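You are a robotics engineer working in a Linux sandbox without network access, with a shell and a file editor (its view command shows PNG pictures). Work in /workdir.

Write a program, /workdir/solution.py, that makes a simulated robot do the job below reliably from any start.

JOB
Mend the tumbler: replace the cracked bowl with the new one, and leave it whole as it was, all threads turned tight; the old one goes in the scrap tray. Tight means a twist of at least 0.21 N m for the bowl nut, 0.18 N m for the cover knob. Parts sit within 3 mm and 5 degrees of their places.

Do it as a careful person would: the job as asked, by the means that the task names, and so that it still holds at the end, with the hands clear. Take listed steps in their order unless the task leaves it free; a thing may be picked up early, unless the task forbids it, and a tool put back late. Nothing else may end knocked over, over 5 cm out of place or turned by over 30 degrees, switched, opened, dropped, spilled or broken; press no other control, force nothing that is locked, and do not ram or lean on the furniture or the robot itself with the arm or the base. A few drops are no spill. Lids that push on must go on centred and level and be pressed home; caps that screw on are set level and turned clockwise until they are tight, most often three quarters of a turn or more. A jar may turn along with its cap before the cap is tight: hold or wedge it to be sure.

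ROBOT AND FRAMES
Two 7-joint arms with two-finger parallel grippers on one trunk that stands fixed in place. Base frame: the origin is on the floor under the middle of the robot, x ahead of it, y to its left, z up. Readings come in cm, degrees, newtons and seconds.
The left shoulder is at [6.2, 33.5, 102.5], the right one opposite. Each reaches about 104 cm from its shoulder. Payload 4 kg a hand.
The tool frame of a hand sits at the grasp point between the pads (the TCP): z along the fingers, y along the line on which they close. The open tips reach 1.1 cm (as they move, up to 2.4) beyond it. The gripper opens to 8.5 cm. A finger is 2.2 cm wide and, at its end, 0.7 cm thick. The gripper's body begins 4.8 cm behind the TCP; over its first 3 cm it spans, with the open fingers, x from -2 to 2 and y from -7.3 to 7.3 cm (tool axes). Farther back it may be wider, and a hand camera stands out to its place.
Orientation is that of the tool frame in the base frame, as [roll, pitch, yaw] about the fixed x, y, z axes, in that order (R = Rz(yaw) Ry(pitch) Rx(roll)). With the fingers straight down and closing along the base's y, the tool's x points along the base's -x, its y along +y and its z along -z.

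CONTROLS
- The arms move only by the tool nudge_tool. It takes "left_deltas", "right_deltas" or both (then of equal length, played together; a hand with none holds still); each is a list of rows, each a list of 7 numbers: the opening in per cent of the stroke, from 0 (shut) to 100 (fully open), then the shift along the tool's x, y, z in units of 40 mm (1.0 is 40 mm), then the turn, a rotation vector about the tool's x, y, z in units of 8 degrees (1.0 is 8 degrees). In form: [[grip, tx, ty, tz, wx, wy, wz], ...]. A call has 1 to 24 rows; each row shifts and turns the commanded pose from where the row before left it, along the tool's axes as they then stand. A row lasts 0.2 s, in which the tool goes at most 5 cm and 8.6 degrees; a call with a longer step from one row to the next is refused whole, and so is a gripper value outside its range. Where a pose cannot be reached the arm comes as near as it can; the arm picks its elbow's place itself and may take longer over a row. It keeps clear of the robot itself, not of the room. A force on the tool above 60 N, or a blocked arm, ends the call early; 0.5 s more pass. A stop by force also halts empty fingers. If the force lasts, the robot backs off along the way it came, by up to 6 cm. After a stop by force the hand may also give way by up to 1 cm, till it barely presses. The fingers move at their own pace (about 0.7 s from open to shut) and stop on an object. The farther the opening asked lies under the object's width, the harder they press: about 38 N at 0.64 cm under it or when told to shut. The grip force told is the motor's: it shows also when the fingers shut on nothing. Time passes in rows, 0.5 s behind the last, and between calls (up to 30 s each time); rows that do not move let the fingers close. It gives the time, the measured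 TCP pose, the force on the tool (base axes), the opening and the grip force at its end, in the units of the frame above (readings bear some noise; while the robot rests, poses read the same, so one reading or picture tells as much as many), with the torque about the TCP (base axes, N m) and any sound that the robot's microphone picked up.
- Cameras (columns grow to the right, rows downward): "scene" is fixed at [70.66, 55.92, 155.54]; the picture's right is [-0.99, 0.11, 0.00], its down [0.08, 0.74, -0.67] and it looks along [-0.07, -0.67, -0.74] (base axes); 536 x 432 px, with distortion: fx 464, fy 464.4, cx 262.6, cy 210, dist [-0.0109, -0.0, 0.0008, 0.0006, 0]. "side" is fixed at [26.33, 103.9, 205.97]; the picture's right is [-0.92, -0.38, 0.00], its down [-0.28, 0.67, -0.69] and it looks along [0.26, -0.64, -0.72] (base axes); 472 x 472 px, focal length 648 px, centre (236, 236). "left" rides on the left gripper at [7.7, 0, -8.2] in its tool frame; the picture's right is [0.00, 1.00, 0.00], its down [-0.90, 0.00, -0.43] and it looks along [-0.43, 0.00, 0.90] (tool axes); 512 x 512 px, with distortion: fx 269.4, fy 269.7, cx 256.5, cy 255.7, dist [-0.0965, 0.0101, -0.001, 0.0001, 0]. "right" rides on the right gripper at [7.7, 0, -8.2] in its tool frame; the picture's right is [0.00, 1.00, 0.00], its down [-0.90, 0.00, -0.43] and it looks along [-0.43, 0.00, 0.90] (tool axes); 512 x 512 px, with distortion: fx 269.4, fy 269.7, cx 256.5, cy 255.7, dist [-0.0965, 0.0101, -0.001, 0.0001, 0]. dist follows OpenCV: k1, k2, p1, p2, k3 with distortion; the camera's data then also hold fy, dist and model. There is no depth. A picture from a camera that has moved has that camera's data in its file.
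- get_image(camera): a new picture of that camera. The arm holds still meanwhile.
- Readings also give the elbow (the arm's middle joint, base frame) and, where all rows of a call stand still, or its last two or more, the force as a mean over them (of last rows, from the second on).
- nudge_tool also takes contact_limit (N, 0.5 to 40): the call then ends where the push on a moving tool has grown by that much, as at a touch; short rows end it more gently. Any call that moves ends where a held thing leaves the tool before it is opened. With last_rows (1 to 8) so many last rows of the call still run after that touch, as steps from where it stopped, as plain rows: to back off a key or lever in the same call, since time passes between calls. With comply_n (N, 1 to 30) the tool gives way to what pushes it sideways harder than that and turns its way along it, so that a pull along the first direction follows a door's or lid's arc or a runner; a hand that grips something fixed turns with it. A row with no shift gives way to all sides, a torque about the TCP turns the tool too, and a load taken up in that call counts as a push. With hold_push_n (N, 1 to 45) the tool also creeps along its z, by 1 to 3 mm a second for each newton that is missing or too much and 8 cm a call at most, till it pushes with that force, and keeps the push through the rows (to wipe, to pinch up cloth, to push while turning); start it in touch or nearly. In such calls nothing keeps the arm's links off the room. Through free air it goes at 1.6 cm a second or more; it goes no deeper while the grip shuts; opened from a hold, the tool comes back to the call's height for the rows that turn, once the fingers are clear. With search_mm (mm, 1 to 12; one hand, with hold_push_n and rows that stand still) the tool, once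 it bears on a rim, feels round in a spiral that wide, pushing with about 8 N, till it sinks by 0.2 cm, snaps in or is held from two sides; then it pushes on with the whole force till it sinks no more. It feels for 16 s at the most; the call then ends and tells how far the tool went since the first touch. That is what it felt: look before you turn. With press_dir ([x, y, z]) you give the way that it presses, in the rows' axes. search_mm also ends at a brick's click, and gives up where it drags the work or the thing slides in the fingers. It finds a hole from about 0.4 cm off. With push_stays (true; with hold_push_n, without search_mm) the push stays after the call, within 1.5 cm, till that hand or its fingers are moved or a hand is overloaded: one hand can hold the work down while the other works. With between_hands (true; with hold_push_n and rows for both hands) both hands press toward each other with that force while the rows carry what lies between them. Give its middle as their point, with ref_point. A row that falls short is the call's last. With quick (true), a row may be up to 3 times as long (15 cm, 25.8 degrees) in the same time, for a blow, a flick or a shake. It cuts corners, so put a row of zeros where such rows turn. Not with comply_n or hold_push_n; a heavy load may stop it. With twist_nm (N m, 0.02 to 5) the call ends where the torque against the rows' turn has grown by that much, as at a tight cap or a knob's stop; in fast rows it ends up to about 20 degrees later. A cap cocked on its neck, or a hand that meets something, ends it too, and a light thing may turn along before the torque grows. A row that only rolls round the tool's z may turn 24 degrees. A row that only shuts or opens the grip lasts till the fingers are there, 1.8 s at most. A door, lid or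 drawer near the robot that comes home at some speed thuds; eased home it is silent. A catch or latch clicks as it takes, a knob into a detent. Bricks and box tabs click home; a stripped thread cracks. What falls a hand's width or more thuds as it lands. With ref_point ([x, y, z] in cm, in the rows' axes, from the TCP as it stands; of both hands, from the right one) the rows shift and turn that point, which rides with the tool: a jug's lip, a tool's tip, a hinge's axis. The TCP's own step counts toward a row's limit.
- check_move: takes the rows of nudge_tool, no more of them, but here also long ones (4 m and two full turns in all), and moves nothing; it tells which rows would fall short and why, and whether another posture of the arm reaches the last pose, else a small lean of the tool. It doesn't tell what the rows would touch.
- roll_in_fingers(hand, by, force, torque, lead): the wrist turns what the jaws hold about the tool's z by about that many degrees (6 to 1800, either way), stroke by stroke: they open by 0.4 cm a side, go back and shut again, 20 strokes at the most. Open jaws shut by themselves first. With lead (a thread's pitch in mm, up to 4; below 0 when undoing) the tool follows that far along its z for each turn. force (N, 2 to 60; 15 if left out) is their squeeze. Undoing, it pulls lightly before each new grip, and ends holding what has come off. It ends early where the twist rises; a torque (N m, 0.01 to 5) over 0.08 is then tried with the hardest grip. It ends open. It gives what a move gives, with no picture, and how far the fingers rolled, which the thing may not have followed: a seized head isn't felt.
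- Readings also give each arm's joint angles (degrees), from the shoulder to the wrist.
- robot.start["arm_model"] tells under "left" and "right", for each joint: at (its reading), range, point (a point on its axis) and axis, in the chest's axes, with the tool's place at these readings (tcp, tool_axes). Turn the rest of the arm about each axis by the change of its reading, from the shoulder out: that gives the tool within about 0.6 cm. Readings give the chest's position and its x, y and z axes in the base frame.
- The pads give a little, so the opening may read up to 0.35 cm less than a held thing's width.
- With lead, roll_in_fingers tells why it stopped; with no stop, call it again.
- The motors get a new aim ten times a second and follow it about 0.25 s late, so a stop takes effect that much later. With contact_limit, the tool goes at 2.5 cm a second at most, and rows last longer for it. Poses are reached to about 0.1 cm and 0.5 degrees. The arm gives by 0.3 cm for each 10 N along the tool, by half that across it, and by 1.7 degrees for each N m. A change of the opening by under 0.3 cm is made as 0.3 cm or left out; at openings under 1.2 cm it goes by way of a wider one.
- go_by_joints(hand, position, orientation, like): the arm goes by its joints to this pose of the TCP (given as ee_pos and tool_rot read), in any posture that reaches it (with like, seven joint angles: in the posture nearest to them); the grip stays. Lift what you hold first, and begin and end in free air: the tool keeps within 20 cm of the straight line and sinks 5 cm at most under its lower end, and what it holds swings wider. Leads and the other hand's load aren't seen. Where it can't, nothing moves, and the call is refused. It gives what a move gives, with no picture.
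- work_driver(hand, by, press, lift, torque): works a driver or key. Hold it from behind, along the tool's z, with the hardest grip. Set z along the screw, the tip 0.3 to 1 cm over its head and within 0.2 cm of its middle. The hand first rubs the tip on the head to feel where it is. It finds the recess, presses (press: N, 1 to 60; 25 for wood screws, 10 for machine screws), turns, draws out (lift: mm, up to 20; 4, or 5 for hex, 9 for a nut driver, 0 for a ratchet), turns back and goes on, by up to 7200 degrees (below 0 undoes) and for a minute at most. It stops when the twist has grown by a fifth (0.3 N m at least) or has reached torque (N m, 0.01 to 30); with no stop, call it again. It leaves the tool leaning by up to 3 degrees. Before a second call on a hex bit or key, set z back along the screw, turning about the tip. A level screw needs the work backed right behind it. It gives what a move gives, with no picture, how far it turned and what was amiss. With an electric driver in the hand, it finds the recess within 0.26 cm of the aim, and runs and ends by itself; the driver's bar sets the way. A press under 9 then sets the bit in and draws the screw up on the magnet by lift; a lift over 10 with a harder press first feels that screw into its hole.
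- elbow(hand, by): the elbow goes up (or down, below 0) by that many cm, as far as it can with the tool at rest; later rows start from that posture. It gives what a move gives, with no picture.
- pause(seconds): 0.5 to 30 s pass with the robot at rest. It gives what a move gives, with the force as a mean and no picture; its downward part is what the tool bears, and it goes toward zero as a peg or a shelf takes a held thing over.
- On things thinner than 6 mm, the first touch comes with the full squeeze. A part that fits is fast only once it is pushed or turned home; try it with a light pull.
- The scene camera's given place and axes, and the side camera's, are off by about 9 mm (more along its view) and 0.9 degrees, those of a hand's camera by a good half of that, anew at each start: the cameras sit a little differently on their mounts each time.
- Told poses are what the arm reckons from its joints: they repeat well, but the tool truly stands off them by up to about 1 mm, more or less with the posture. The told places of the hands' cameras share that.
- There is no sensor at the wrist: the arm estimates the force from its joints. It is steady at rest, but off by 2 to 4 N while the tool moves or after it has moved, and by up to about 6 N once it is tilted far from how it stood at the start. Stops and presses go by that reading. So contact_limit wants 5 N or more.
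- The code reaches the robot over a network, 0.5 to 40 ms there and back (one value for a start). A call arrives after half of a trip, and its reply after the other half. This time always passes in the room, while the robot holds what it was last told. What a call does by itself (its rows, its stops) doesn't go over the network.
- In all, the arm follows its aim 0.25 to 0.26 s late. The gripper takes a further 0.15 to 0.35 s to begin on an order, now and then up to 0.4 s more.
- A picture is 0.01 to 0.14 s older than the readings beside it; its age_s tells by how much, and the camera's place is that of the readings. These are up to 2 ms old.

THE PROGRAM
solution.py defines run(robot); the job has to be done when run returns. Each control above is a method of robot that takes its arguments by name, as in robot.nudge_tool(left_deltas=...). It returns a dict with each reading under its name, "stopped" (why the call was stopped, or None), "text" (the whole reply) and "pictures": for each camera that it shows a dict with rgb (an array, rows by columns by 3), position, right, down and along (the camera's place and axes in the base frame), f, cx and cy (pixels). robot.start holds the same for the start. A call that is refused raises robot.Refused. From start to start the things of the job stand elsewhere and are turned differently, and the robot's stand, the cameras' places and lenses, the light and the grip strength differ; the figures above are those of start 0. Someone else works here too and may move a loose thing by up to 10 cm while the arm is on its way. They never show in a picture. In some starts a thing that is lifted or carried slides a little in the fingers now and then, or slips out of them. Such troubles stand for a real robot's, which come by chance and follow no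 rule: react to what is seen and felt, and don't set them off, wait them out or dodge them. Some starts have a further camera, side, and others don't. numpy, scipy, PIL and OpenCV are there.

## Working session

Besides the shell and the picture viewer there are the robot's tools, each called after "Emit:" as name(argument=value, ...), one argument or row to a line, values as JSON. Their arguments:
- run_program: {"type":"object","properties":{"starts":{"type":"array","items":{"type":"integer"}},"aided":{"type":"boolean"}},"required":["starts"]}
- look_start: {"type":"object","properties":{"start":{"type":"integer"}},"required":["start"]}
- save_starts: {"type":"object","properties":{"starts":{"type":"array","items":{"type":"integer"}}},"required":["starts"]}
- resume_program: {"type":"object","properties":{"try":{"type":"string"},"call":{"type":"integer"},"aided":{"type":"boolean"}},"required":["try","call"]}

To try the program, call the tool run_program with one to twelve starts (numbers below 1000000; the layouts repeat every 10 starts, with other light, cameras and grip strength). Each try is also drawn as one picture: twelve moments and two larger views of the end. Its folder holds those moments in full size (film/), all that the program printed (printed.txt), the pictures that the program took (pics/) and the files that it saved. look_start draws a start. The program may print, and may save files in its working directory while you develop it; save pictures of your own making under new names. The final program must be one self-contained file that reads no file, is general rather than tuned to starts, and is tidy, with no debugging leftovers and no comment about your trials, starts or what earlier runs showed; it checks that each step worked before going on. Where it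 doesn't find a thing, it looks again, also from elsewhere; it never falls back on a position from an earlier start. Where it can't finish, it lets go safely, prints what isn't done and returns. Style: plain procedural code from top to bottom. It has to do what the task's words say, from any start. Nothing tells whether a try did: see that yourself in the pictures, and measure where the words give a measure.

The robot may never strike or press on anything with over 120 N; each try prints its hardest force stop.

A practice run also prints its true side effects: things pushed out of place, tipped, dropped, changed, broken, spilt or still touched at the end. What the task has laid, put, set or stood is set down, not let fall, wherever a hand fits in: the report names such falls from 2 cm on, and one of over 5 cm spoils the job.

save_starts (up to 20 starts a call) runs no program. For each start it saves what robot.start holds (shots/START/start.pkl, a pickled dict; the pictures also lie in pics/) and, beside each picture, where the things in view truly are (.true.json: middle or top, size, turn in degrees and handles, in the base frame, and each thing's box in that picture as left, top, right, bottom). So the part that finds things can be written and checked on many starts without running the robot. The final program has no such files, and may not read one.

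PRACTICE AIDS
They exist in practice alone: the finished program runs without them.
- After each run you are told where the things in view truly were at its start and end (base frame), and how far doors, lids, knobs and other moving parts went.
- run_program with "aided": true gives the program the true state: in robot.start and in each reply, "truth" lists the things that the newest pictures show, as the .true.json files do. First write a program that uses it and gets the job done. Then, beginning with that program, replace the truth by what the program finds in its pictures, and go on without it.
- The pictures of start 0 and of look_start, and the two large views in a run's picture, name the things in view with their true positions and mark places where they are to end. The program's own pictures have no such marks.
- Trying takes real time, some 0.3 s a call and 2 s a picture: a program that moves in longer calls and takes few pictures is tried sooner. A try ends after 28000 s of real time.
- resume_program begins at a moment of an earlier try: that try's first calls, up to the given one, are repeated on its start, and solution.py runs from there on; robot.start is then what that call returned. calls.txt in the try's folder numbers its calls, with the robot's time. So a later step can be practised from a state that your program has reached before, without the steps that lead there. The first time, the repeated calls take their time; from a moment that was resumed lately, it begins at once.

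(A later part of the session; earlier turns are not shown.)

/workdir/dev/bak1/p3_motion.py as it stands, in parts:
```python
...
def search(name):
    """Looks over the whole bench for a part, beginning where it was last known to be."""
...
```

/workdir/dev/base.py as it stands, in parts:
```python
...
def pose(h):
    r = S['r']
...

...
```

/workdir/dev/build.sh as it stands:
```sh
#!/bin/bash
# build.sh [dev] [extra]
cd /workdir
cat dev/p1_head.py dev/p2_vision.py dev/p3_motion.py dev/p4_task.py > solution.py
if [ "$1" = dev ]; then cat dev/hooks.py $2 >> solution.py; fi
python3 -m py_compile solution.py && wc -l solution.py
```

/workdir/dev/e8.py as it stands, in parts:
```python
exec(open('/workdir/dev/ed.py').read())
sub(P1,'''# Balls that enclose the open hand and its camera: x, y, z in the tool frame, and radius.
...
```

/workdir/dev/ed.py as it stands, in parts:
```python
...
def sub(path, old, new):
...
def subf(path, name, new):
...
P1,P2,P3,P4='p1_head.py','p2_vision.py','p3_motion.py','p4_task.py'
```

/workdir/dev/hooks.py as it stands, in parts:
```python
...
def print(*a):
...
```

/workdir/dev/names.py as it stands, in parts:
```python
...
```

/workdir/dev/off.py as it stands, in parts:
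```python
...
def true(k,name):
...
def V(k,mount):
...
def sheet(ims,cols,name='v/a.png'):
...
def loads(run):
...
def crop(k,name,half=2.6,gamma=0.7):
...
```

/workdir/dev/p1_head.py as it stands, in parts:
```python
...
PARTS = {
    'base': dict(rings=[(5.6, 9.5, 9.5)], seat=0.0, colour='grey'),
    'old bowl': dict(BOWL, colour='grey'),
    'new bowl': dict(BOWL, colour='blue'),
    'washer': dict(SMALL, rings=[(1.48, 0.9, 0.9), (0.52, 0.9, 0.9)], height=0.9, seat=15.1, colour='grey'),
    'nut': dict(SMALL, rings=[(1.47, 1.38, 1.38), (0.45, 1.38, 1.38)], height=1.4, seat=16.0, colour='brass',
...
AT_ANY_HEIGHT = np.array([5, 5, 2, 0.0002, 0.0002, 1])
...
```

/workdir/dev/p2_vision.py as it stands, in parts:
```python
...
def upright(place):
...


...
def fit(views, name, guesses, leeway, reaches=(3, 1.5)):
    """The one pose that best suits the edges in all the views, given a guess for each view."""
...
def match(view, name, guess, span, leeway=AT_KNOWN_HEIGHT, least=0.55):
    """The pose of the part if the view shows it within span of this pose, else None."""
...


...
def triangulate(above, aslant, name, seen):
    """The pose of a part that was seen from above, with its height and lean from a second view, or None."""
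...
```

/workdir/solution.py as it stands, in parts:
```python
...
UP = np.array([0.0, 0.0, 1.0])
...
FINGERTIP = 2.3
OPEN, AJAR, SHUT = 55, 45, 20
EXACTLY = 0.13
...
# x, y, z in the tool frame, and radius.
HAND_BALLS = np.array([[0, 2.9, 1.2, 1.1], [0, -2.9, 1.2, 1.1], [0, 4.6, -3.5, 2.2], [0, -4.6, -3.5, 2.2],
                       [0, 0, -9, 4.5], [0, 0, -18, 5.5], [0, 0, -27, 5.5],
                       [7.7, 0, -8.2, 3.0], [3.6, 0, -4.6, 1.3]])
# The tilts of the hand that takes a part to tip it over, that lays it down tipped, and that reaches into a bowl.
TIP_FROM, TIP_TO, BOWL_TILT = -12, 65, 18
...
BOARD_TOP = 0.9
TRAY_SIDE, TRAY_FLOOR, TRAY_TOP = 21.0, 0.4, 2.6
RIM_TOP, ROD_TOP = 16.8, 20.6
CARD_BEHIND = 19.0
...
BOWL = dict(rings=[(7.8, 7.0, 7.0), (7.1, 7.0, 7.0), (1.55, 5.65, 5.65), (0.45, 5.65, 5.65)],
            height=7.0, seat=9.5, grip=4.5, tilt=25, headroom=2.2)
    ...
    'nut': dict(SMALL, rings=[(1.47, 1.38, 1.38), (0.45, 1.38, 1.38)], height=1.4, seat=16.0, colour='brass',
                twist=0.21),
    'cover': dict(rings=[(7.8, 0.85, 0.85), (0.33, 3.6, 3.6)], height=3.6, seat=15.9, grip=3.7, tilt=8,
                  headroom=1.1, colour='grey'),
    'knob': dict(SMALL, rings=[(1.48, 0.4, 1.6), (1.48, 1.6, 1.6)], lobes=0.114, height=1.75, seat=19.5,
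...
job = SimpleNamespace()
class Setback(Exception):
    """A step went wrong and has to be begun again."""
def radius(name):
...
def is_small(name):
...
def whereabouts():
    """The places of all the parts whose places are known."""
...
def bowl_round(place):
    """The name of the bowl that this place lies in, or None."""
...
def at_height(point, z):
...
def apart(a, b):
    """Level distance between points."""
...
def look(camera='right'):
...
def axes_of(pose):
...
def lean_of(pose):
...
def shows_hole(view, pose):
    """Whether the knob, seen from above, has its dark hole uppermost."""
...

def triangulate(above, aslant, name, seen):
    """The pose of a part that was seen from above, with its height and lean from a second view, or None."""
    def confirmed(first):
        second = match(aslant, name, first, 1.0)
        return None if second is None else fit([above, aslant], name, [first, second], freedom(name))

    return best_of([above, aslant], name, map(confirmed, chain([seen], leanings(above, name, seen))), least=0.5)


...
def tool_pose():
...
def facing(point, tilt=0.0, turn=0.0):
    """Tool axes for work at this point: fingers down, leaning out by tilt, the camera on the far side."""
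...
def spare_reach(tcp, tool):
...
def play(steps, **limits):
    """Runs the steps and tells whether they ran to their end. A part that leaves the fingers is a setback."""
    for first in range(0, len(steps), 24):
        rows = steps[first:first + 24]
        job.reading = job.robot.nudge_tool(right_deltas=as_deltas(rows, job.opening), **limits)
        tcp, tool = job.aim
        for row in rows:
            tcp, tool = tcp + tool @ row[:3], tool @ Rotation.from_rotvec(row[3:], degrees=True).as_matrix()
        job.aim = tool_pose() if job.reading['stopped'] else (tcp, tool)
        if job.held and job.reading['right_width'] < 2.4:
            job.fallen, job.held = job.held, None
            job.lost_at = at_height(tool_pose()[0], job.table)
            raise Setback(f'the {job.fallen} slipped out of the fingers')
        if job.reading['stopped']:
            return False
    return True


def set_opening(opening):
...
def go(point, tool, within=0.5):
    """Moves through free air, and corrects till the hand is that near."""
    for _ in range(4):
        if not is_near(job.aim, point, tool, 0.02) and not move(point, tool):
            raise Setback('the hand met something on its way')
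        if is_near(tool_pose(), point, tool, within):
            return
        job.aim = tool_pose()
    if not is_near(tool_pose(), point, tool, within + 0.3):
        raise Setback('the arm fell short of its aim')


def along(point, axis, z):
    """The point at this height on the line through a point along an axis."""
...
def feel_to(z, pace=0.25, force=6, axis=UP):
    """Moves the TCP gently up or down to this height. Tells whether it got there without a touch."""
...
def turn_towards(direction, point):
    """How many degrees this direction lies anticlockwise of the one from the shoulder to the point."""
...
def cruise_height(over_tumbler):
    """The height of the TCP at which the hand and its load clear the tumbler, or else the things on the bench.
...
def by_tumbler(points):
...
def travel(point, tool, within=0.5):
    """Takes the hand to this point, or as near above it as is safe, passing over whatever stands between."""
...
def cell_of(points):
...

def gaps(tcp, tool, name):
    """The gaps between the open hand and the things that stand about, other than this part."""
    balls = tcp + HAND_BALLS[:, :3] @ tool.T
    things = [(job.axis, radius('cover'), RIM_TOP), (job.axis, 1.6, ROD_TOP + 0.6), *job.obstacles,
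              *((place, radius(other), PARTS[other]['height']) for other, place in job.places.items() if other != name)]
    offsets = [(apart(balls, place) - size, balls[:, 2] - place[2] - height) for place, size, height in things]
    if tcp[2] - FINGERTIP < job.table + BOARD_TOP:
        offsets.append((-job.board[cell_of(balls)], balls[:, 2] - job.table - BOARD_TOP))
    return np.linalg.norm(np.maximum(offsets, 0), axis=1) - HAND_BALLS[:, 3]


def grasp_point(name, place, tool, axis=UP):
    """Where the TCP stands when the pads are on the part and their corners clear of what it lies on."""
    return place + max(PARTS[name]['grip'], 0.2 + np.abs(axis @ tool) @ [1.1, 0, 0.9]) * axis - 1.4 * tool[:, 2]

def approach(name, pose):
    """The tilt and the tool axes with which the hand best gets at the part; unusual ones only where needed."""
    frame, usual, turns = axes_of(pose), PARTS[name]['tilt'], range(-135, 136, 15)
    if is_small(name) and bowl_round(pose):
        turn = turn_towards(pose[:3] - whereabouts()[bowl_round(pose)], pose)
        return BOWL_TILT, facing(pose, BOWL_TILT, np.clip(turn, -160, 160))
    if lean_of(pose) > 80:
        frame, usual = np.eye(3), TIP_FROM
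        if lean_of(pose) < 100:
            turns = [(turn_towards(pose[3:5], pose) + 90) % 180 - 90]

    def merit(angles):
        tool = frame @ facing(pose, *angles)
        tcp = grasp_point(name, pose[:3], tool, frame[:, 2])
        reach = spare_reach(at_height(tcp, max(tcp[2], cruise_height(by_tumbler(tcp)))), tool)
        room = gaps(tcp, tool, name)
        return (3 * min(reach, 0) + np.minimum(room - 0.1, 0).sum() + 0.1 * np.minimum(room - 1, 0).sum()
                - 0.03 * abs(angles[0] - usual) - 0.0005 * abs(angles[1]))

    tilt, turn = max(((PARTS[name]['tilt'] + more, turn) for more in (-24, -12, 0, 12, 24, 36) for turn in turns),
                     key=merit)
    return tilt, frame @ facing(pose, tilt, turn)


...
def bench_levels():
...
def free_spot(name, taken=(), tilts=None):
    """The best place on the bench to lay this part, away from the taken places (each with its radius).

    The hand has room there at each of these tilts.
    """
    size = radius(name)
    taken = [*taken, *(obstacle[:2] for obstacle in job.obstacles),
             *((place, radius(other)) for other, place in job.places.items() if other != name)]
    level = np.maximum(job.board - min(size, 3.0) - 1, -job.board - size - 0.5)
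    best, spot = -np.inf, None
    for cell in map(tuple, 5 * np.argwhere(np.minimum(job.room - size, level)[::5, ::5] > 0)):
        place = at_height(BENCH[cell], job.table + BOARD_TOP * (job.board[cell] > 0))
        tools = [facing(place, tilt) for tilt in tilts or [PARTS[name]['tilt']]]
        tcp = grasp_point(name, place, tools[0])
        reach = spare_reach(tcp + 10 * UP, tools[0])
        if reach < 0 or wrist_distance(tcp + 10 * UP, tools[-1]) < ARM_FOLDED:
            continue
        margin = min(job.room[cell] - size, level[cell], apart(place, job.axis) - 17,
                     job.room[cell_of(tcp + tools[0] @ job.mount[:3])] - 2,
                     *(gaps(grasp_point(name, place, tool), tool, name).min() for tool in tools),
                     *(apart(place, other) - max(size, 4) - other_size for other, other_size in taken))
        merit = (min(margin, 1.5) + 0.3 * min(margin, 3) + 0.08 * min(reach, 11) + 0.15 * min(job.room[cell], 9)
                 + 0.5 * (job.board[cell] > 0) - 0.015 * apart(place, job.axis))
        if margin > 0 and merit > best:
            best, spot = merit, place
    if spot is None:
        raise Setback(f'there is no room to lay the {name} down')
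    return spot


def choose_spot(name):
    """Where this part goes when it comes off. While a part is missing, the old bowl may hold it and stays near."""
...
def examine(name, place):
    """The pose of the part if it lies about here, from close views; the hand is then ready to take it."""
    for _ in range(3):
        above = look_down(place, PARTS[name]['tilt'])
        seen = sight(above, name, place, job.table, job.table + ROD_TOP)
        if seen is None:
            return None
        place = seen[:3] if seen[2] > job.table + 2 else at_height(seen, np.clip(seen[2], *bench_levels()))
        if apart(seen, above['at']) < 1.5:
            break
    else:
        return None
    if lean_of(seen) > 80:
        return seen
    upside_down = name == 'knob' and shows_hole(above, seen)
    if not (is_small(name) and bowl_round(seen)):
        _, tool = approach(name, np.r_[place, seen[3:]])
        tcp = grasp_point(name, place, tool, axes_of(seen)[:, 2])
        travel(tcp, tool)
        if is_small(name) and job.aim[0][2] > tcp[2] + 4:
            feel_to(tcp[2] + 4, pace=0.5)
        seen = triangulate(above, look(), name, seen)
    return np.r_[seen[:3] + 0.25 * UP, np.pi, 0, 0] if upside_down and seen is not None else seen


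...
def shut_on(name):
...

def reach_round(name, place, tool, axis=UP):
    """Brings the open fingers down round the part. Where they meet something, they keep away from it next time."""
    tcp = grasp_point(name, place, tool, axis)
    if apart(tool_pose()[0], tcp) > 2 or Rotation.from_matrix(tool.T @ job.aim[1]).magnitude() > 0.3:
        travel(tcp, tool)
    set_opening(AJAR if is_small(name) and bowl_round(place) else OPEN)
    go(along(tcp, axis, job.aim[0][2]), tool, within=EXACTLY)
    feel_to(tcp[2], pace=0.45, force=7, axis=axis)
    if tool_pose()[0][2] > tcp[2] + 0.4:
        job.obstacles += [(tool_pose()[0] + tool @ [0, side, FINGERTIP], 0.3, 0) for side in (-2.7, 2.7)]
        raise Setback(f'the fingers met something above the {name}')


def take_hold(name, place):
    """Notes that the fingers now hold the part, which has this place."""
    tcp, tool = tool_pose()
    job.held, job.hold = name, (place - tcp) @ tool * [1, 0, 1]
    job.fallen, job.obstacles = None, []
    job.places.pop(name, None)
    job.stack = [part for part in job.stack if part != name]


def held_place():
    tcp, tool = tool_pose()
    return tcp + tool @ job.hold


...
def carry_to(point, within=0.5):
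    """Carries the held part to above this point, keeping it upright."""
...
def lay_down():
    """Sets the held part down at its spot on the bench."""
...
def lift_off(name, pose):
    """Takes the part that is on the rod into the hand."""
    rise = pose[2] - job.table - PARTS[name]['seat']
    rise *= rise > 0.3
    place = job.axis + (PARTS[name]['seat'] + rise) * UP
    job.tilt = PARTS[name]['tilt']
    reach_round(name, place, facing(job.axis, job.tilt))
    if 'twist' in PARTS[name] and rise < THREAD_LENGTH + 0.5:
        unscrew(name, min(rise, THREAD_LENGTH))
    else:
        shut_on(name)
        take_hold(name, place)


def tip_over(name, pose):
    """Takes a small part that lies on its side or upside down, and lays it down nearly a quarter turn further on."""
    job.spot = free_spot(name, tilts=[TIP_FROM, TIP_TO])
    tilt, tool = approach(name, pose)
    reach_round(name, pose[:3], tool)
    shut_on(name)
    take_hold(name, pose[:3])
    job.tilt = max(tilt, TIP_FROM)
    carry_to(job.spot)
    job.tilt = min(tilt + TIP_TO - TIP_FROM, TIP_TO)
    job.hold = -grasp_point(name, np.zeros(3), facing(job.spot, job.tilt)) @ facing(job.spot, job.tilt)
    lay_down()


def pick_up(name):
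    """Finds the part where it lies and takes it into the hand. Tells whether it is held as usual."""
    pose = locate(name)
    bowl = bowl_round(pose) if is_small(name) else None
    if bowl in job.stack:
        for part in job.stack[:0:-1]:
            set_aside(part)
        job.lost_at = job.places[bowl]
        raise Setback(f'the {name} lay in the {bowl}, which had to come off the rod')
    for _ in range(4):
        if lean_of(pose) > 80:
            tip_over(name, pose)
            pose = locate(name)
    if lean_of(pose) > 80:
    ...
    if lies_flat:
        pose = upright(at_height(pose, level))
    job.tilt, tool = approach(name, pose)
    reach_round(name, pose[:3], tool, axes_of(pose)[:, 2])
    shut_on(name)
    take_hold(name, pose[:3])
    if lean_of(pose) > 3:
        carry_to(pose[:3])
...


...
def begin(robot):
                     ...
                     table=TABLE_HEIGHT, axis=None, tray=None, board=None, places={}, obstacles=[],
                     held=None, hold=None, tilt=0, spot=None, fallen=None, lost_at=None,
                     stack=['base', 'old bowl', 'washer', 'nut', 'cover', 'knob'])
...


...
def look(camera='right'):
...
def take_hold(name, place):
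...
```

View /workdir/v/a.png

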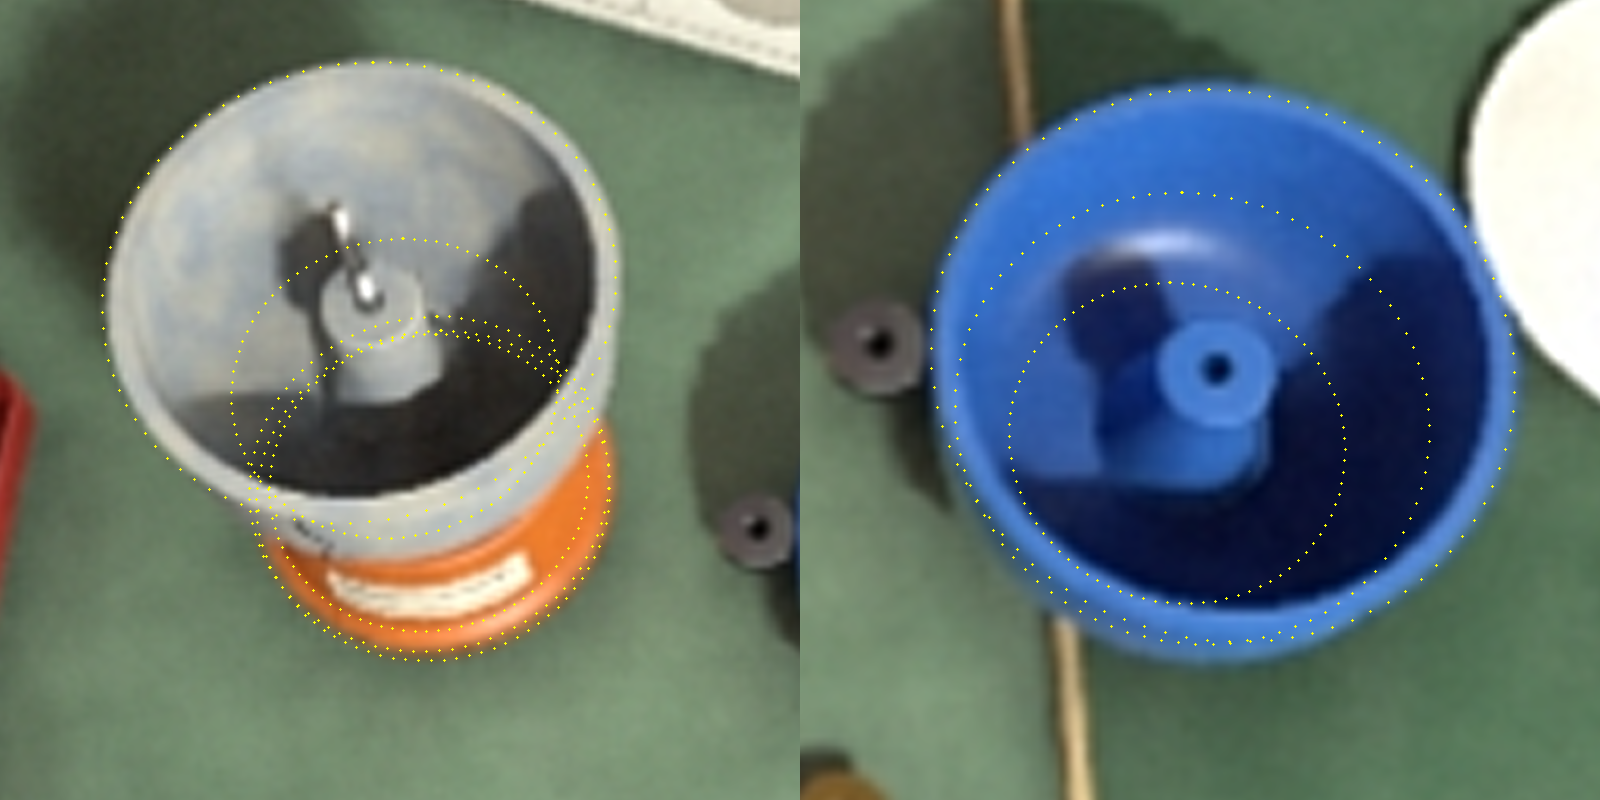

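View /workdir/runs/017_start35/film.png

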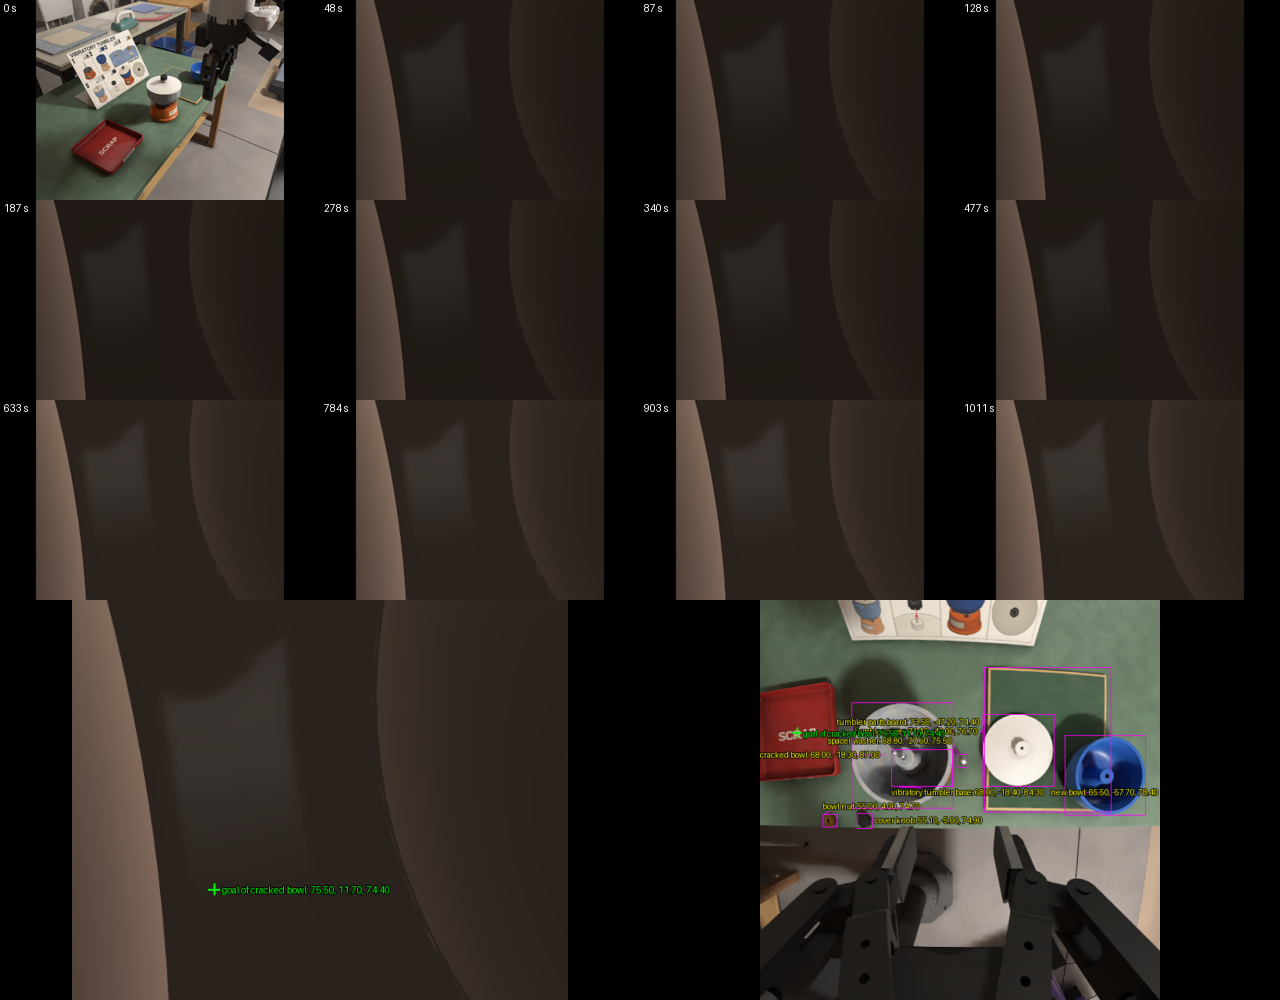

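```bash
cd /workdir && cat > /tmp/a.py <<'E'
exec(open('dev/off.py').read())
import os
for run in sorted(os.listdir('runs')):
    if run<'011' or not os.path.exists(f'runs/{run}/kept.pkl'): continue
    try: K=loads(run)
    except Exception as e: continue
    out=[]
    for i,k in K.items():
        for x in k['truth'] or []:
            if x['name']=='bowl nut' and x['tilt']>20 and k['camera']=='right':
                d=np.linalg.norm(V(k,k['mount'])['at']-x['centre'])
                if d<40: out.append((i,k['tag'].split('/')[-1][:7],x['tilt'],int(d)))
    if out: print(run,out)
E
python3 /tmp/a.py; grep -h DROP runs/01[2-7]*/log.txt | cut -c1-120
```

```text
017_start35 [(26, 'look_do', 180, 33), (27, 'look_do', 180, 33), (28, 'examine', 180, 17), (31, 'on_rod', 180, 35), (32, 'look_do', 180, 33), (33, 'look_do', 180, 33), (34, 'examine', 180, 17), (38, 'look_do', 180, 33), (39, 'look_do', 180, 33), (40, 'examine', 180, 15), (43, 'on_rod', 180, 34), (44, 'look_do', 180, 33), (45, 'look_do', 180, 33), (46, 'examine', 180, 17), (50, 'look_do', 180, 33), (51, 'look_do', 180, 33), (52, 'examine', 180, 17), (56, 'look_do', 180, 19), (57, 'examine', 180, 16), (73, 'on_rod', 180, 38)]
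DROP knob at [ -6.3 -53.1   8.6] r 53.4 w 1.72 -> [([-5.8, -52.9, 1.0], 0)]
DROP cover at [ 0.1  0.  18.8] r 0.2 w 1.68 -> [([-0.0, 0.0, 17.8], 0)]
DROP nut at [ -1.3 -53.1   8. ] r 53.1 w 1.68 -> [([-1.4, -53.1, 0.8], 0)]
DROP washer at [ -1.3 -53.1   3.5] r 53.1 w 1.64 -> [([-1.1, -53.0, 0.5], 0)]
DROP old bowl at [ 0.1  0.  11.9] r 0.6 w 1.72 -> [([0.1, 0.0, 13.1], 0)]
DROP new bowl at [ 0.   0.  15.9] r 0.7 w 1.68 -> [([-0.0, 0.2, 13.1], 0)]
DROP washer at [-1.   2.6 21.7] r 2.8 w 1.72 -> [([-1.5, 3.7, 10.6], 6)]
DROP knob at [ -6.5 -20.7   1.2] r 21.7 w 3.0 -> [([-6.4, -20.7, 1.9], 0)]
DROP cover at [ 3.  -7.7 21.7] r 8.3 w 1.72 -> [([2.2, -5.2, 17.9], 37)]
DROP knob at [ -5.9 -53.3   9.5] r 53.6 w 1.71 -> [([-12.0, -57.6, 0.9], 180)]
DROP cover at [  4.1 -19.3   8.6] r 19.6 w 1.68 -> [([4.1, -19.2, 2.7], 0)]
DROP nut at [ -5.9 -19.3   9. ] r 20.2 w 1.77 -> [([-5.9, -19.2, 1.6], 0)]
DROP washer at [ -6.9 -17.3   4.3] r 18.6 w 1.68 -> [([-6.9, -17.3, 1.3], 0)]
DROP old bowl at [-0.  -0.  13.8] r 0.6 w 1.71 -> [([-0.0, 0.1, 13.0], 0)]
DROP new bowl at [ 0.  0. 21.] r 0.5 w 1.68 -> [([-0.1, 0.0, 13.0], 0)]
DROP washer at [ 0.  0. 21.] r 0.0 w 1.65 -> [([0.0, 0.1, 15.5], 0)]
DROP nut at [  1.8 -16.3   7.3] r 16.4 w 1.65 -> [([1.7, -16.3, 1.6], 0)]
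DROP cover at [  4.7 -38.3  13.6] r 38.5 w 1.68 -> [([4.9, -38.7, 2.7], 0)]
DROP knob at [ -2.9 -23.    9.5] r 23.2 w 1.71 -> [([-1.8, -28.4, 1.8], 0)]
DROP knob at [  2.9 -16.5  21.7] r 16.7 w 1.73 -> [([9.3, -10.9, 1.0], 180)]
DROP cover at [ 0.6 -8.2 21.7] r 8.2 w 1.63 -> [([0.3, -5.7, 17.8], 37)]
DROP nut at [-11.4 -52.3   8.1] r 53.5 w 1.73 -> [([-11.0, -52.3, 0.8], 0)]
DROP washer at [ -2.2 -10.6  21.7] r 10.9 w 1.73 -> [([-2.1, -12.5, 0.5], 0)]
DROP knob at [  1.3 -13.9  21.7] r 14.0 w 1.73 -> [([-3.3, -30.5, 1.8], 0)]
DROP cover at [-0.  -0.  17.8] r 0.2 w 1.67 -> [([-0.2, -0.1, 17.7], 0)]
DROP nut at [  1.7 -16.6  21.7] r 16.7 w 1.67 -> [([1.6, -17.2, 1.6], 0)]
DROP washer at [-9.3 -6.3 21.7] r 11.2 w 1.63 -> [([-9.2, -6.0, 0.4], 0)]
DROP old bowl at [ 0.1  2.8 22.8] r 2.7 w 1.73 -> [([-0.4, 9.7, 7.2], 73)]
DROP knob at [  7.4 -15.1  21.7] r 16.8 w 1.68 -> [([7.4, -15.2, 0.8], 0)]
DROP cover at [  9.9 -38.5   5.7] r 39.7 w 1.68 -> [([9.9, -38.4, 2.6], 0)]
DROP nut at [-0.  -0.  21.7] r 0.0 w 1.68 -> [([-0.1, 0.0, 17.1], 0)]
DROP washer at [ -3.1 -53.5   0.8] r 53.6 w 1.64 -> [([-3.1, -53.5, 0.3], 0)]
DROP old bowl at [ 0.   0.  16.3] r 0.6 w 1.72 -> [([0.0, -0.1, 12.9], 0)]
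DROP new bowl at [ 0.   0.  22.8] r 0.7 w 1.72 -> [([0.0, -0.1, 12.9], 0)]
DROP washer at [ 0.  -0.  21.7] r 0.0 w 1.76 -> [([-1.1, -4.3, 11.3], 90)]
DROP cover at [ 0.   0.  21.7] r 0.2 w 1.64 -> [([-0.0, -0.0, 17.6], 0)]
DROP nut at [ -1.4 -11.1  21.7] r 11.2 w 1.64 -> [([-1.4, -12.2, 0.6], 180)]
DROP washer at [ -1.8 -13.9  21.7] r 14.1 w 1.72 -> [([0.8, -9.2, 1.4], 90)]
```

```bash
cd /workdir && cat > /tmp/a.py <<'E'
exec(open('dev/off.py').read())
K=loads('017_start35'); ims=[crop(K[i],'nut',2.2) for i in (27,28,34,40,56,57)]
for run in ('017_start34','017_start31','013_start39','012_start22'):
    K=loads(run); ids=[i for i,k in K.items() if k['tag'].endswith('examine') and 'nut' in k['step'] and not k['held']][:1]
    for i in ids: ims+=[crop(K[i-1],'nut',2.2),crop(K[i],'nut',2.2)]
sheet(ims[:12],4)
E
python3 /tmp/a.py
```

```text
(no output)
```

View /workdir/v/a.png

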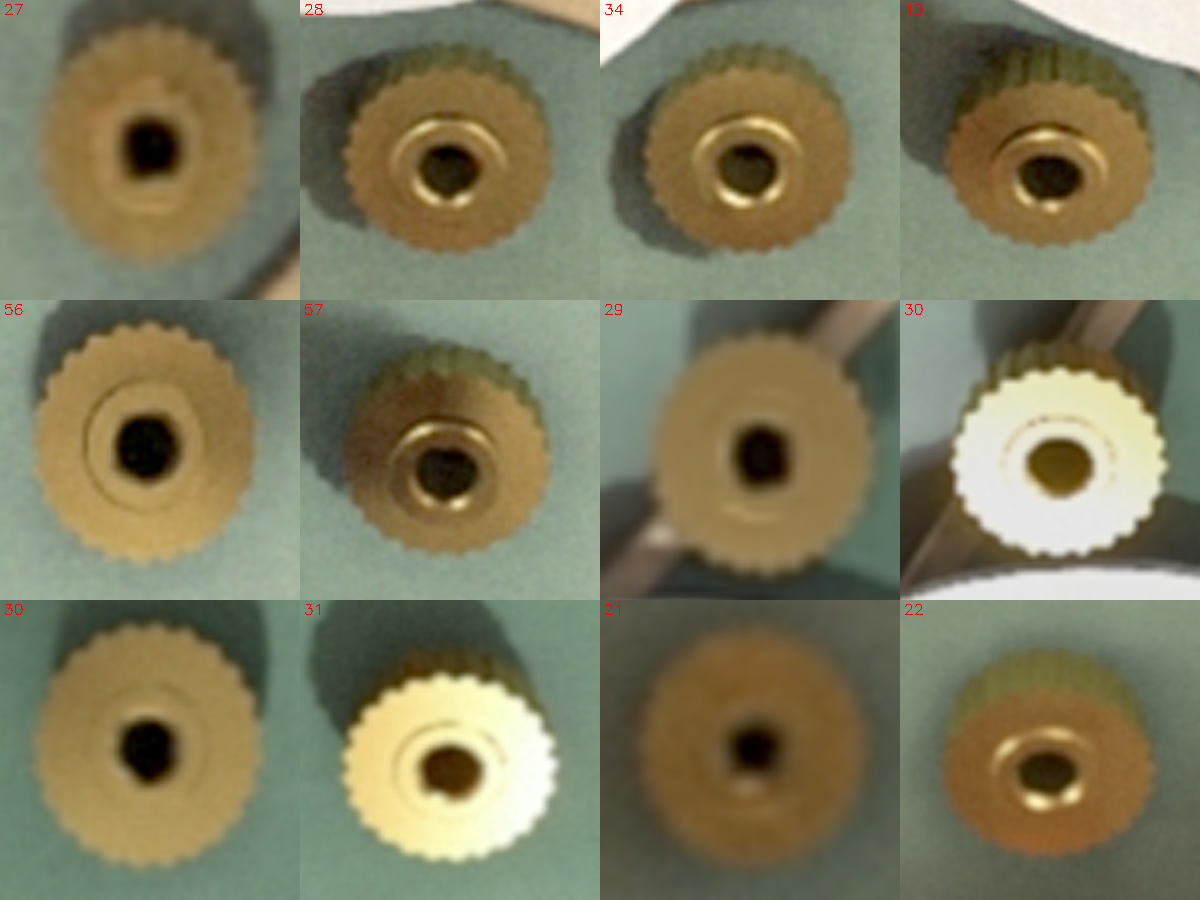

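```bash
cd /workdir && cat > /tmp/a.py <<'E'
exec(open('dev/off.py').read())
import os
PARTS['rim']=dict(rings=[(1.47,1.38,1.38)]); PARTS['hole']=dict(rings=[(0.45,1.38,1.38)])
rows=[]
for run in sorted(os.listdir('runs')):
    if run<'011' or not os.path.exists(f'runs/{run}/kept.pkl'): continue
    try: K=loads(run)
    except Exception as e: continue
    for i,k in K.items():
        if not k['tag'].endswith('examine') or 'nut' not in k['step'] or k['held'] or i-1 not in K: continue
        t=[x for x in k['truth'] or [] if x['name']=='bowl nut']
        if not t: continue
        t=t[0]; a,b=V(K[i-1],k['mount']),V(k,k['mount']); p=true(k,'nut')
        s=match(a,'nut',upright(p),0.7,AT_ANY_HEIGHT)
        if s is None: continue
        q=triangulate(a,b,'nut',s)
        if q is None: continue
        r=fit([a,b],'rim',[q,q],AT_ANY_HEIGHT); h=fit([a,b],'hole',[q,q],AT_ANY_HEIGHT)
        lv=k['table']+(0.9 if p[2]>74.5 else 0)
        print(run,i,t['tilt'],'z-level %.2f rim %.2f hole %.2f  hole-rim %.2f'%(q[2]-lv,r[2]-lv,h[2]-lv,h[2]-r[2]),'d %.0f %.0f'%(np.linalg.norm(a['at']-p),np.linalg.norm(b['at']-p)))
E
python3 /tmp/a.py
```

```text
012_start22 22 0 z-level -0.10 rim -0.09 hole -0.41  hole-rim -0.32 d 33 15
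012_start22 78 0 z-level -0.04 rim -0.03 hole -0.08  hole-rim -0.05 d 20 16
012_start33 48 0 z-level -0.15 rim -0.12 hole -0.20  hole-rim -0.08 d 20 16
012_start35 43 0 z-level -0.06 rim -0.05 hole -0.07  hole-rim -0.02 d 20 17
013_start36 29 0 z-level -0.02 rim 0.00 hole -0.06  hole-rim -0.06 d 22 17
013_start39 31 0 z-level -0.05 rim -0.04 hole -0.16  hole-rim -0.12 d 21 17
013_start39 81 0 z-level -0.00 rim -0.00 hole -0.16  hole-rim -0.16 d 32 16
013_start39 87 0 z-level -0.01 rim -0.02 hole -0.18  hole-rim -0.16 d 33 17
013_start39 90 0 z-level 0.00 rim 0.00 hole -0.11  hole-rim -0.11 d 19 17
013_start39 96 0 z-level 0.02 rim 0.02 hole 0.02  hole-rim -0.00 d 21 17
013_start39 99 0 z-level -0.01 rim -0.02 hole 0.00  hole-rim 0.03 d 19 17
017_start30 43 0 z-level -0.04 rim -0.04 hole -0.07  hole-rim -0.03 d 22 17
017_start31 30 0 z-level -0.23 rim -0.20 hole -0.28  hole-rim -0.08 d 33 17
017_start35 28 180 z-level -0.33 rim -0.36 hole -0.18  hole-rim 0.18 d 34 18
017_start35 34 180 z-level -0.25 rim -0.30 hole -0.08  hole-rim 0.21 d 34 18
017_start35 40 180 z-level -0.30 rim -0.31 hole -0.12  hole-rim 0.18 d 34 16
017_start35 46 180 z-level -0.32 rim -0.35 hole -0.23  hole-rim 0.12 d 34 18
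017_start35 52 180 z-level -0.39 rim -0.35 hole -0.91  hole-rim -0.55 d 34 18
017_start35 57 180 z-level -0.28 rim -0.32 hole -0.12  hole-rim 0.20 d 20 17
```

```bash
cd /workdir && cat > /tmp/a.py <<'E'
import re,os
for run in sorted(os.listdir('runs')):
    f=f'runs/{run}/log.txt'
    if not os.path.exists(f): continue
    L=open(f).read().split('\n'); step=''
    for i,l in enumerate(L):
        if l.startswith('STEP'): step=l.split(' call')[0]; ax=re.search(r'axis \[\s*(\S+)\s+(\S+)',l)
        if l.startswith('##') and 'slipped' in l and not any(x.startswith('DROP') for x in L[i-4:i]):
            p=[x for x in L[i-4:i] if x.startswith('   . ')][-1]
            m=re.search(r' p\[(.*?)\]',p); q=eval(m.group(1))
            print(run,step,'r %.1f z %.1f'%(((q[0]-float(ax.group(1)))**2+(q[1]-float(ax.group(2)))**2)**.5,q[2]-74) if ax else q, p[5:60])
E
python3 /tmp/a.py; grep -il "slip\|moved by\|someone" runs/*/printed.txt | wc -l
```

```text
009_start22 STEP put_on cover r 0.3 z 26.6 2754 n x6 g20 [3.68, -16.07, 0.54, 2.21, 0.3, -16.01]  
011_start22 STEP _carry new bowl r 33.5 z 22.8 30 n x5 g20 [-3.12, 8.75, -10.28, 0.0, 0.0, 0.0]  t58 p
011_start30 STEP _carry new bowl r 22.3 z 9.2 111 n x14 g20 [-2.83, -0.0, 6.07, 0.0, 0.0, 0.0] {'cont
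011_start33 STEP _carry new bowl r 31.0 z 14.6 48 n x17 g20 [3.5, 0.0, -7.51, 0.0, 0.0, 0.0] {'contact
012_start22 STEP set_aside nut r 12.8 z 24.3 147 n x6 g20 [-6.21, 15.73, -0.0, -0.0, 0.0, 16.2]  t36
012_start33 STEP set_aside washer r 58.0 z 8.1 175 n x16 g20 [-0.0, -0.0, 8.0, 0.0, 0.0, 0.0] {'contac
013_start38 STEP set_aside knob r 30.5 z 19.8 86 n x14 g20 [3.86, 39.34, 12.2, -0.0, 0.0, 35.86]  t21
013_start39 STEP put_on nut r 24.1 z 12.0 527 n x3 g20 [0.0, -0.0, -8.61, 0.0, 0.0, 0.0]  t994 p[
017_start34 STEP set_aside washer r 53.6 z 12.2 271 n x4 g20 [0.0, 0.0, -9.59, 0.0, 0.0, 0.0]  t571 p[5
14
```

```bash
cd /workdir && cp -r dev /tmp/dev_bak3 && mkdir -p dev/bak3 && cp dev/p?_*.py dev/bak3/ && cat dev/ed.py && cat > /tmp/e.py <<'E'
exec(open('dev/ed.py').read())
sub(P1,'''HAND_BALLS = np.array([[0, 2.9, 1.2, 1.1], [0, -2.9, 1.2, 1.1], [0, 4.6, -3.5, 2.2], [0, -4.6, -3.5, 2.2],
                       [0, 0, -9, 4.5], [0, 0, -18, 5.5], [0, 0, -27, 5.5],
                       [7.7, 0, -8.2, 3.0], [3.6, 0, -4.6, 1.3]])
''','''FINGER_BALLS = np.array([[0, 2.7, 1.2, 1.1], [0, 3.1, -0.7, 1.2], [0, 4.2, -2.7, 1.5], [0, 4.7, -5, 1.8],
                         [0, 5.3, -7.4, 1.8], [0, 2, -4, 2.1]])
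HAND_BALLS = np.vstack([FINGER_BALLS, FINGER_BALLS * [1, -1, 1, 1],
                        [[0, 0, -7, 2.6], [0, 0, -10.5, 4.2], [0, 0, -14.5, 4.5], [0, 0, -19, 5.5], [0, 0, -27, 5.5],
                         [7.7, 0, -8.2, 3.0], [4.5, 0, -11, 2.5], [3.8, 0, -4.2, 1.3], [1.9, 0, -1.6, 1.2]]])
''')
sub(P1,'RIM_TOP, ROD_TOP = 16.8, 20.6','BASE_RADIUS, ROD_TOP = 7.0, 20.6')
sub(P1,'''                twist=0.21),
''','''                twist=0.21),
    'hub of the nut': dict(rings=[(0.45, 1.38, 1.38)]),
''')
sub(P2,'''def triangulate(above''','''def shows_hub(views, pose):
    """Whether the nut has its underside uppermost, where a hub stands proud of the rim."""
    return fit(views, 'hub of the nut', [pose] * len(views), AT_ANY_HEIGHT)[2] > pose[2] + 0.08


def triangulate(above''')
sub(P3,"job.reading['right_width'] < 2.4","job.reading['right_width'] < 0.8 * job.held_width")
subf(P3,'gaps','''def gaps(tcp, tool, name):
    """For each ball of the open hand, its gap to the things that stand about, other than this part."""
    balls = tcp + HAND_BALLS[:, :3] @ tool.T
    things = [(job.axis, BASE_RADIUS, BOWL['seat']), (job.axis, 1.6, ROD_TOP), *job.obstacles,
              *((place, max(size, 1.6), top) for other, place in whereabouts().items() if other != name
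                for size, _, top in PARTS[other]['rings'])]
    places, sizes, heights = (np.array(column)[:, None] for column in zip(*things))
    beside, over = apart(balls, places) - sizes, balls[:, 2] - places[..., 2] - heights
    if tcp[2] - FINGERTIP < job.table + BOARD_TOP:
        beside = np.vstack([beside, -job.board[cell_of(balls)]])
        over = np.vstack([over, balls[:, 2] - job.table - BOARD_TOP])
    return np.hypot(np.maximum(beside, 0), np.maximum(over, 0)).min(0) - HAND_BALLS[:, 3]
''')
subf(P3,'approach','''def grip_on(name, pose, tilt, turn=0.0):
    """How the hand takes the part at this tilt and turn: it goes in a straight line from start to tcp."""
    frame = axes_of(pose) if lean_of(pose) < 80 else np.eye(3)
    tool = frame @ facing(pose, tilt, turn)
    tcp = grasp_point(name, pose[:3], tool, frame[:, 2])
    way = -tool[:, 2] if is_small(name) and not bowl_round(pose) else frame[:, 2]
    start = along(tcp, way, tcp[2] + 4 if is_small(name) else max(tcp[2], cruise_height(by_tumbler(tcp))))
    return SimpleNamespace(tilt=tilt, turn=turn, tool=tool, tcp=tcp, way=way, start=start,
                           room=np.minimum(gaps(tcp, tool, name), gaps(start, tool, name)))


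def best_grip(name, pose, turns=range(-135, 136, 15)):
    """The grip with which the hand best gets at the part; an unusual one only where that is needed."""
    if is_small(name) and bowl_round(pose):
        turn = turn_towards(pose[:3] - whereabouts()[bowl_round(pose)], pose)
        return grip_on(name, pose, BOWL_TILT, np.clip(turn, -160, 160))
    usual = PARTS[name]['tilt'] if lean_of(pose) < 80 else TIP_FROM

    def merit(grip):
        reach = spare_reach(at_height(grip.start, max(grip.start[2], cruise_height(by_tumbler(grip.start)))), grip.tool)
        return (3 * min(reach, 0) + np.minimum(grip.room - 0.1, 0).sum() + 0.25 * min(grip.room.min(), 1)
                - 0.03 * abs(grip.tilt - usual) - 0.0005 * abs(grip.turn))

    return max((grip_on(name, pose, PARTS[name]['tilt'] + more, turn)
                for more in (-24, -12, 0, 12, 24, 36) for turn in turns), key=merit)


def in_the_way(name, pose):
    """The large loose part, if there is one, that leaves the hand no room to take this small one."""
    near = {apart(place, pose): other for other, place in job.places.items() if not is_small(other)}
    if is_small(name) and near and 7 < min(near) < 16 and (job.obstacles or best_grip(name, pose).room.min() < -0.1):
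        return near[min(near)]
    return None


def come_near(grip):
    """Takes the hand to the start of this grip."""
    travel(grip.start, grip.tool)
    if job.aim[0][2] > grip.start[2] + 0.1:
        feel_to(grip.start[2], pace=0.5)
''')
sub(P3,'''    size = radius(name)
    taken =''','''    size = radius(name)
    tilts = tilts or sorted({PARTS[name]['tilt'], job.tilt if job.held else PARTS[name]['tilt']})
    taken =''')
sub(P3,"for tilt in tilts or [PARTS[name]['tilt']]]","for tilt in tilts]")
sub(P3,'''    if lean_of(seen) > 80:
        return seen
    upside_down = name == 'knob' and shows_hole(above, seen)
    if not (is_small(name) and bowl_round(seen)):
        _, tool = approach(name, np.r_[place, seen[3:]])
        tcp = grasp_point(name, place, tool, axes_of(seen)[:, 2])
        travel(tcp, tool)
        if is_small(name) and job.aim[0][2] > tcp[2] + 4:
            feel_to(tcp[2] + 4, pace=0.5)
        seen = triangulate(above, look(), name, seen)
    return np.r_[seen[:3] + 0.25 * UP, np.pi, 0, 0] if upside_down and seen is not None else seen
''','''    rough = np.r_[place, seen[3:]]
    if lean_of(seen) > 80 or in_the_way(name, rough):
        return rough
    upside_down = name == 'knob' and shows_hole(above, seen)
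    if not (is_small(name) and bowl_round(seen)):
        come_near(best_grip(name, rough))
        aslant = look()
        seen = triangulate(above, aslant, name, seen)
        if seen is None:
            return None
        if name == 'nut' and min(abs(seen[2] - level) for level in bench_levels()) > 0.15:
            upside_down = shows_hub([above, aslant], seen)
    return np.r_[seen[:3] + 0.25 * UP, np.pi, 0, 0] if upside_down else seen
''')
subf(P3,'shut_on','''def shut_on(name, opening=SHUT):
    set_opening(opening)
    if not FULL_WIDTH * opening / 100 + 0.5 < job.reading['right_width'] < 3.4:
        set_opening(OPEN)
        raise Setback(f'the fingers did not close on the {name}')
''')
sub(P3,"FULL_WIDTH * opening / 100 + 0.5","(2.6 if opening else 0.5)")
subf(P3,'reach_round','''def reach_round(name, grip):
    """Brings the open fingers down round the part. Where they meet something, they keep away from it next time."""
    if apart(job.aim[0], grip.start) > 2 or Rotation.from_matrix(grip.tool.T @ job.aim[1]).magnitude() > 0.3:
        come_near(grip)
    set_opening(AJAR if is_small(name) and bowl_round(grip.tcp - 2.6 * UP) else OPEN)
    go(along(grip.tcp, grip.way, job.aim[0][2]), grip.tool, within=EXACTLY)
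    feel_to(grip.tcp[2], pace=0.45, force=7, axis=grip.way)
    if tool_pose()[0][2] > grip.tcp[2] + 0.4:
        job.obstacles += [(tool_pose()[0] + grip.tool @ [0, side, FINGERTIP], 0.3, 0) for side in (-2.7, 2.7)]
        raise Setback(f'the fingers met something above the {name}')
    job.tilt = grip.tilt
''')
sub(P3,"bowl_round(grip.tcp - 2.6 * UP)","bowl_round(grip.place)")
sub(P3,"SimpleNamespace(tilt=tilt, turn=turn, tool=tool,","SimpleNamespace(place=pose[:3], tilt=tilt, turn=turn, tool=tool,")
sub(P3,'''    job.fallen, job.obstacles = None, []
''','''    job.held_width, job.fallen, job.obstacles = job.reading['right_width'], None, []
''')
sub(P3,'''def held_place():''','''def take(name, grip, opening=SHUT):
    """Takes a loose part into the hand; a small one comes out by the way that the hand went in."""
    reach_round(name, grip)
    shut_on(name, opening)
    take_hold(name, grip.place)
    if is_small(name) and grip.way[2] < 0.99:
        feel_to(grip.start[2], pace=0.5, force=12, axis=grip.way)


def held_place():''')
sub(P4,'''    job.tilt = PARTS[name]['tilt']
    reach_round(name, place, facing(job.axis, job.tilt))
''','''    reach_round(name, grip_on(name, upright(place), PARTS[name]['tilt']))
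''')
subf(P4,'tip_over','''def tip_over(name, pose):
    """Takes a small part that lies on its side or upside down, and lays it down nearly a quarter turn further on.

    One that lies on its side where the hand has no room for that is only carried into the open.
    """
    job.spot = free_spot(name, tilts=[TIP_FROM, TIP_TO])
    grip = best_grip(name, pose)
    if lean_of(pose) < 100:
        across = best_grip(name, pose, [(turn_towards(pose[3:5], pose) + 90) % 180 - 90])
        if job.obstacles or across.room.min() < min(grip.room.min(), 0) - 0.1:
            take(name, grip, opening=0)
            return lay_down()
        grip = across
    take(name, grip)
    job.tilt = max(grip.tilt, TIP_FROM)
    carry_to(job.spot)
    job.tilt = min(grip.tilt + TIP_TO - TIP_FROM, TIP_TO)
    job.hold = -grasp_point(name, np.zeros(3), facing(job.spot, job.tilt)) @ facing(job.spot, job.tilt)
    return lay_down()
''')
sub(P4,'''    for _ in range(4):
        if lean_of(pose) > 80:
''','''    other = in_the_way(name, pose)
    if other:
        job.spot = free_spot(other, [(pose, 9)])
        pick_up(other)
        lay_down()
        job.lost_at = pose[:3]
        raise Setback(f'the {other} stood too near the {name} and had to be moved')
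    for _ in range(4):
        if lean_of(pose) > 80:
''')
sub(P4,'''    job.tilt, tool = approach(name, pose)
    reach_round(name, pose[:3], tool, axes_of(pose)[:, 2])
    shut_on(name)
    take_hold(name, pose[:3])
''','''    take(name, best_grip(name, pose))
''')
sub(P4,'''        pick_up(name)
    lay_down()


def scrap''','''        pick_up(name)
        job.spot = choose_spot(name)
    lay_down()


def scrap''')
sub(P4,"held=None, hold=None, tilt=0,","held=None, hold=None, held_width=0, tilt=0,")
E
python3 /tmp/e.py && dev/build.sh && python3 dev/names.py; grep -n "approach\|RIM_TOP" solution.py
```

```text
import re
def sub(path, old, new):
    path='/workdir/dev/'+path
    s=open(path).read()
    assert s.count(old)==1, (path, old, s.count(old))
    open(path,'w').write(s.replace(old,new))
def subf(path, name, new):
    path='/workdir/dev/'+path
    s=open(path).read()
    m=re.search(r'^def %s\(.*?(?=^def |^# ---|^STEPS|\Z)'%name, s, re.S|re.M)
    open(path,'w').write(s[:m.start()]+(new.strip('\n')+'\n\n\n' if new else '')+s[m.end():])
P1,P2,P3,P4='p1_head.py','p2_vision.py','p3_motion.py','p4_task.py'
1278 solution.py
undefined set()
unused ['run'] []
```

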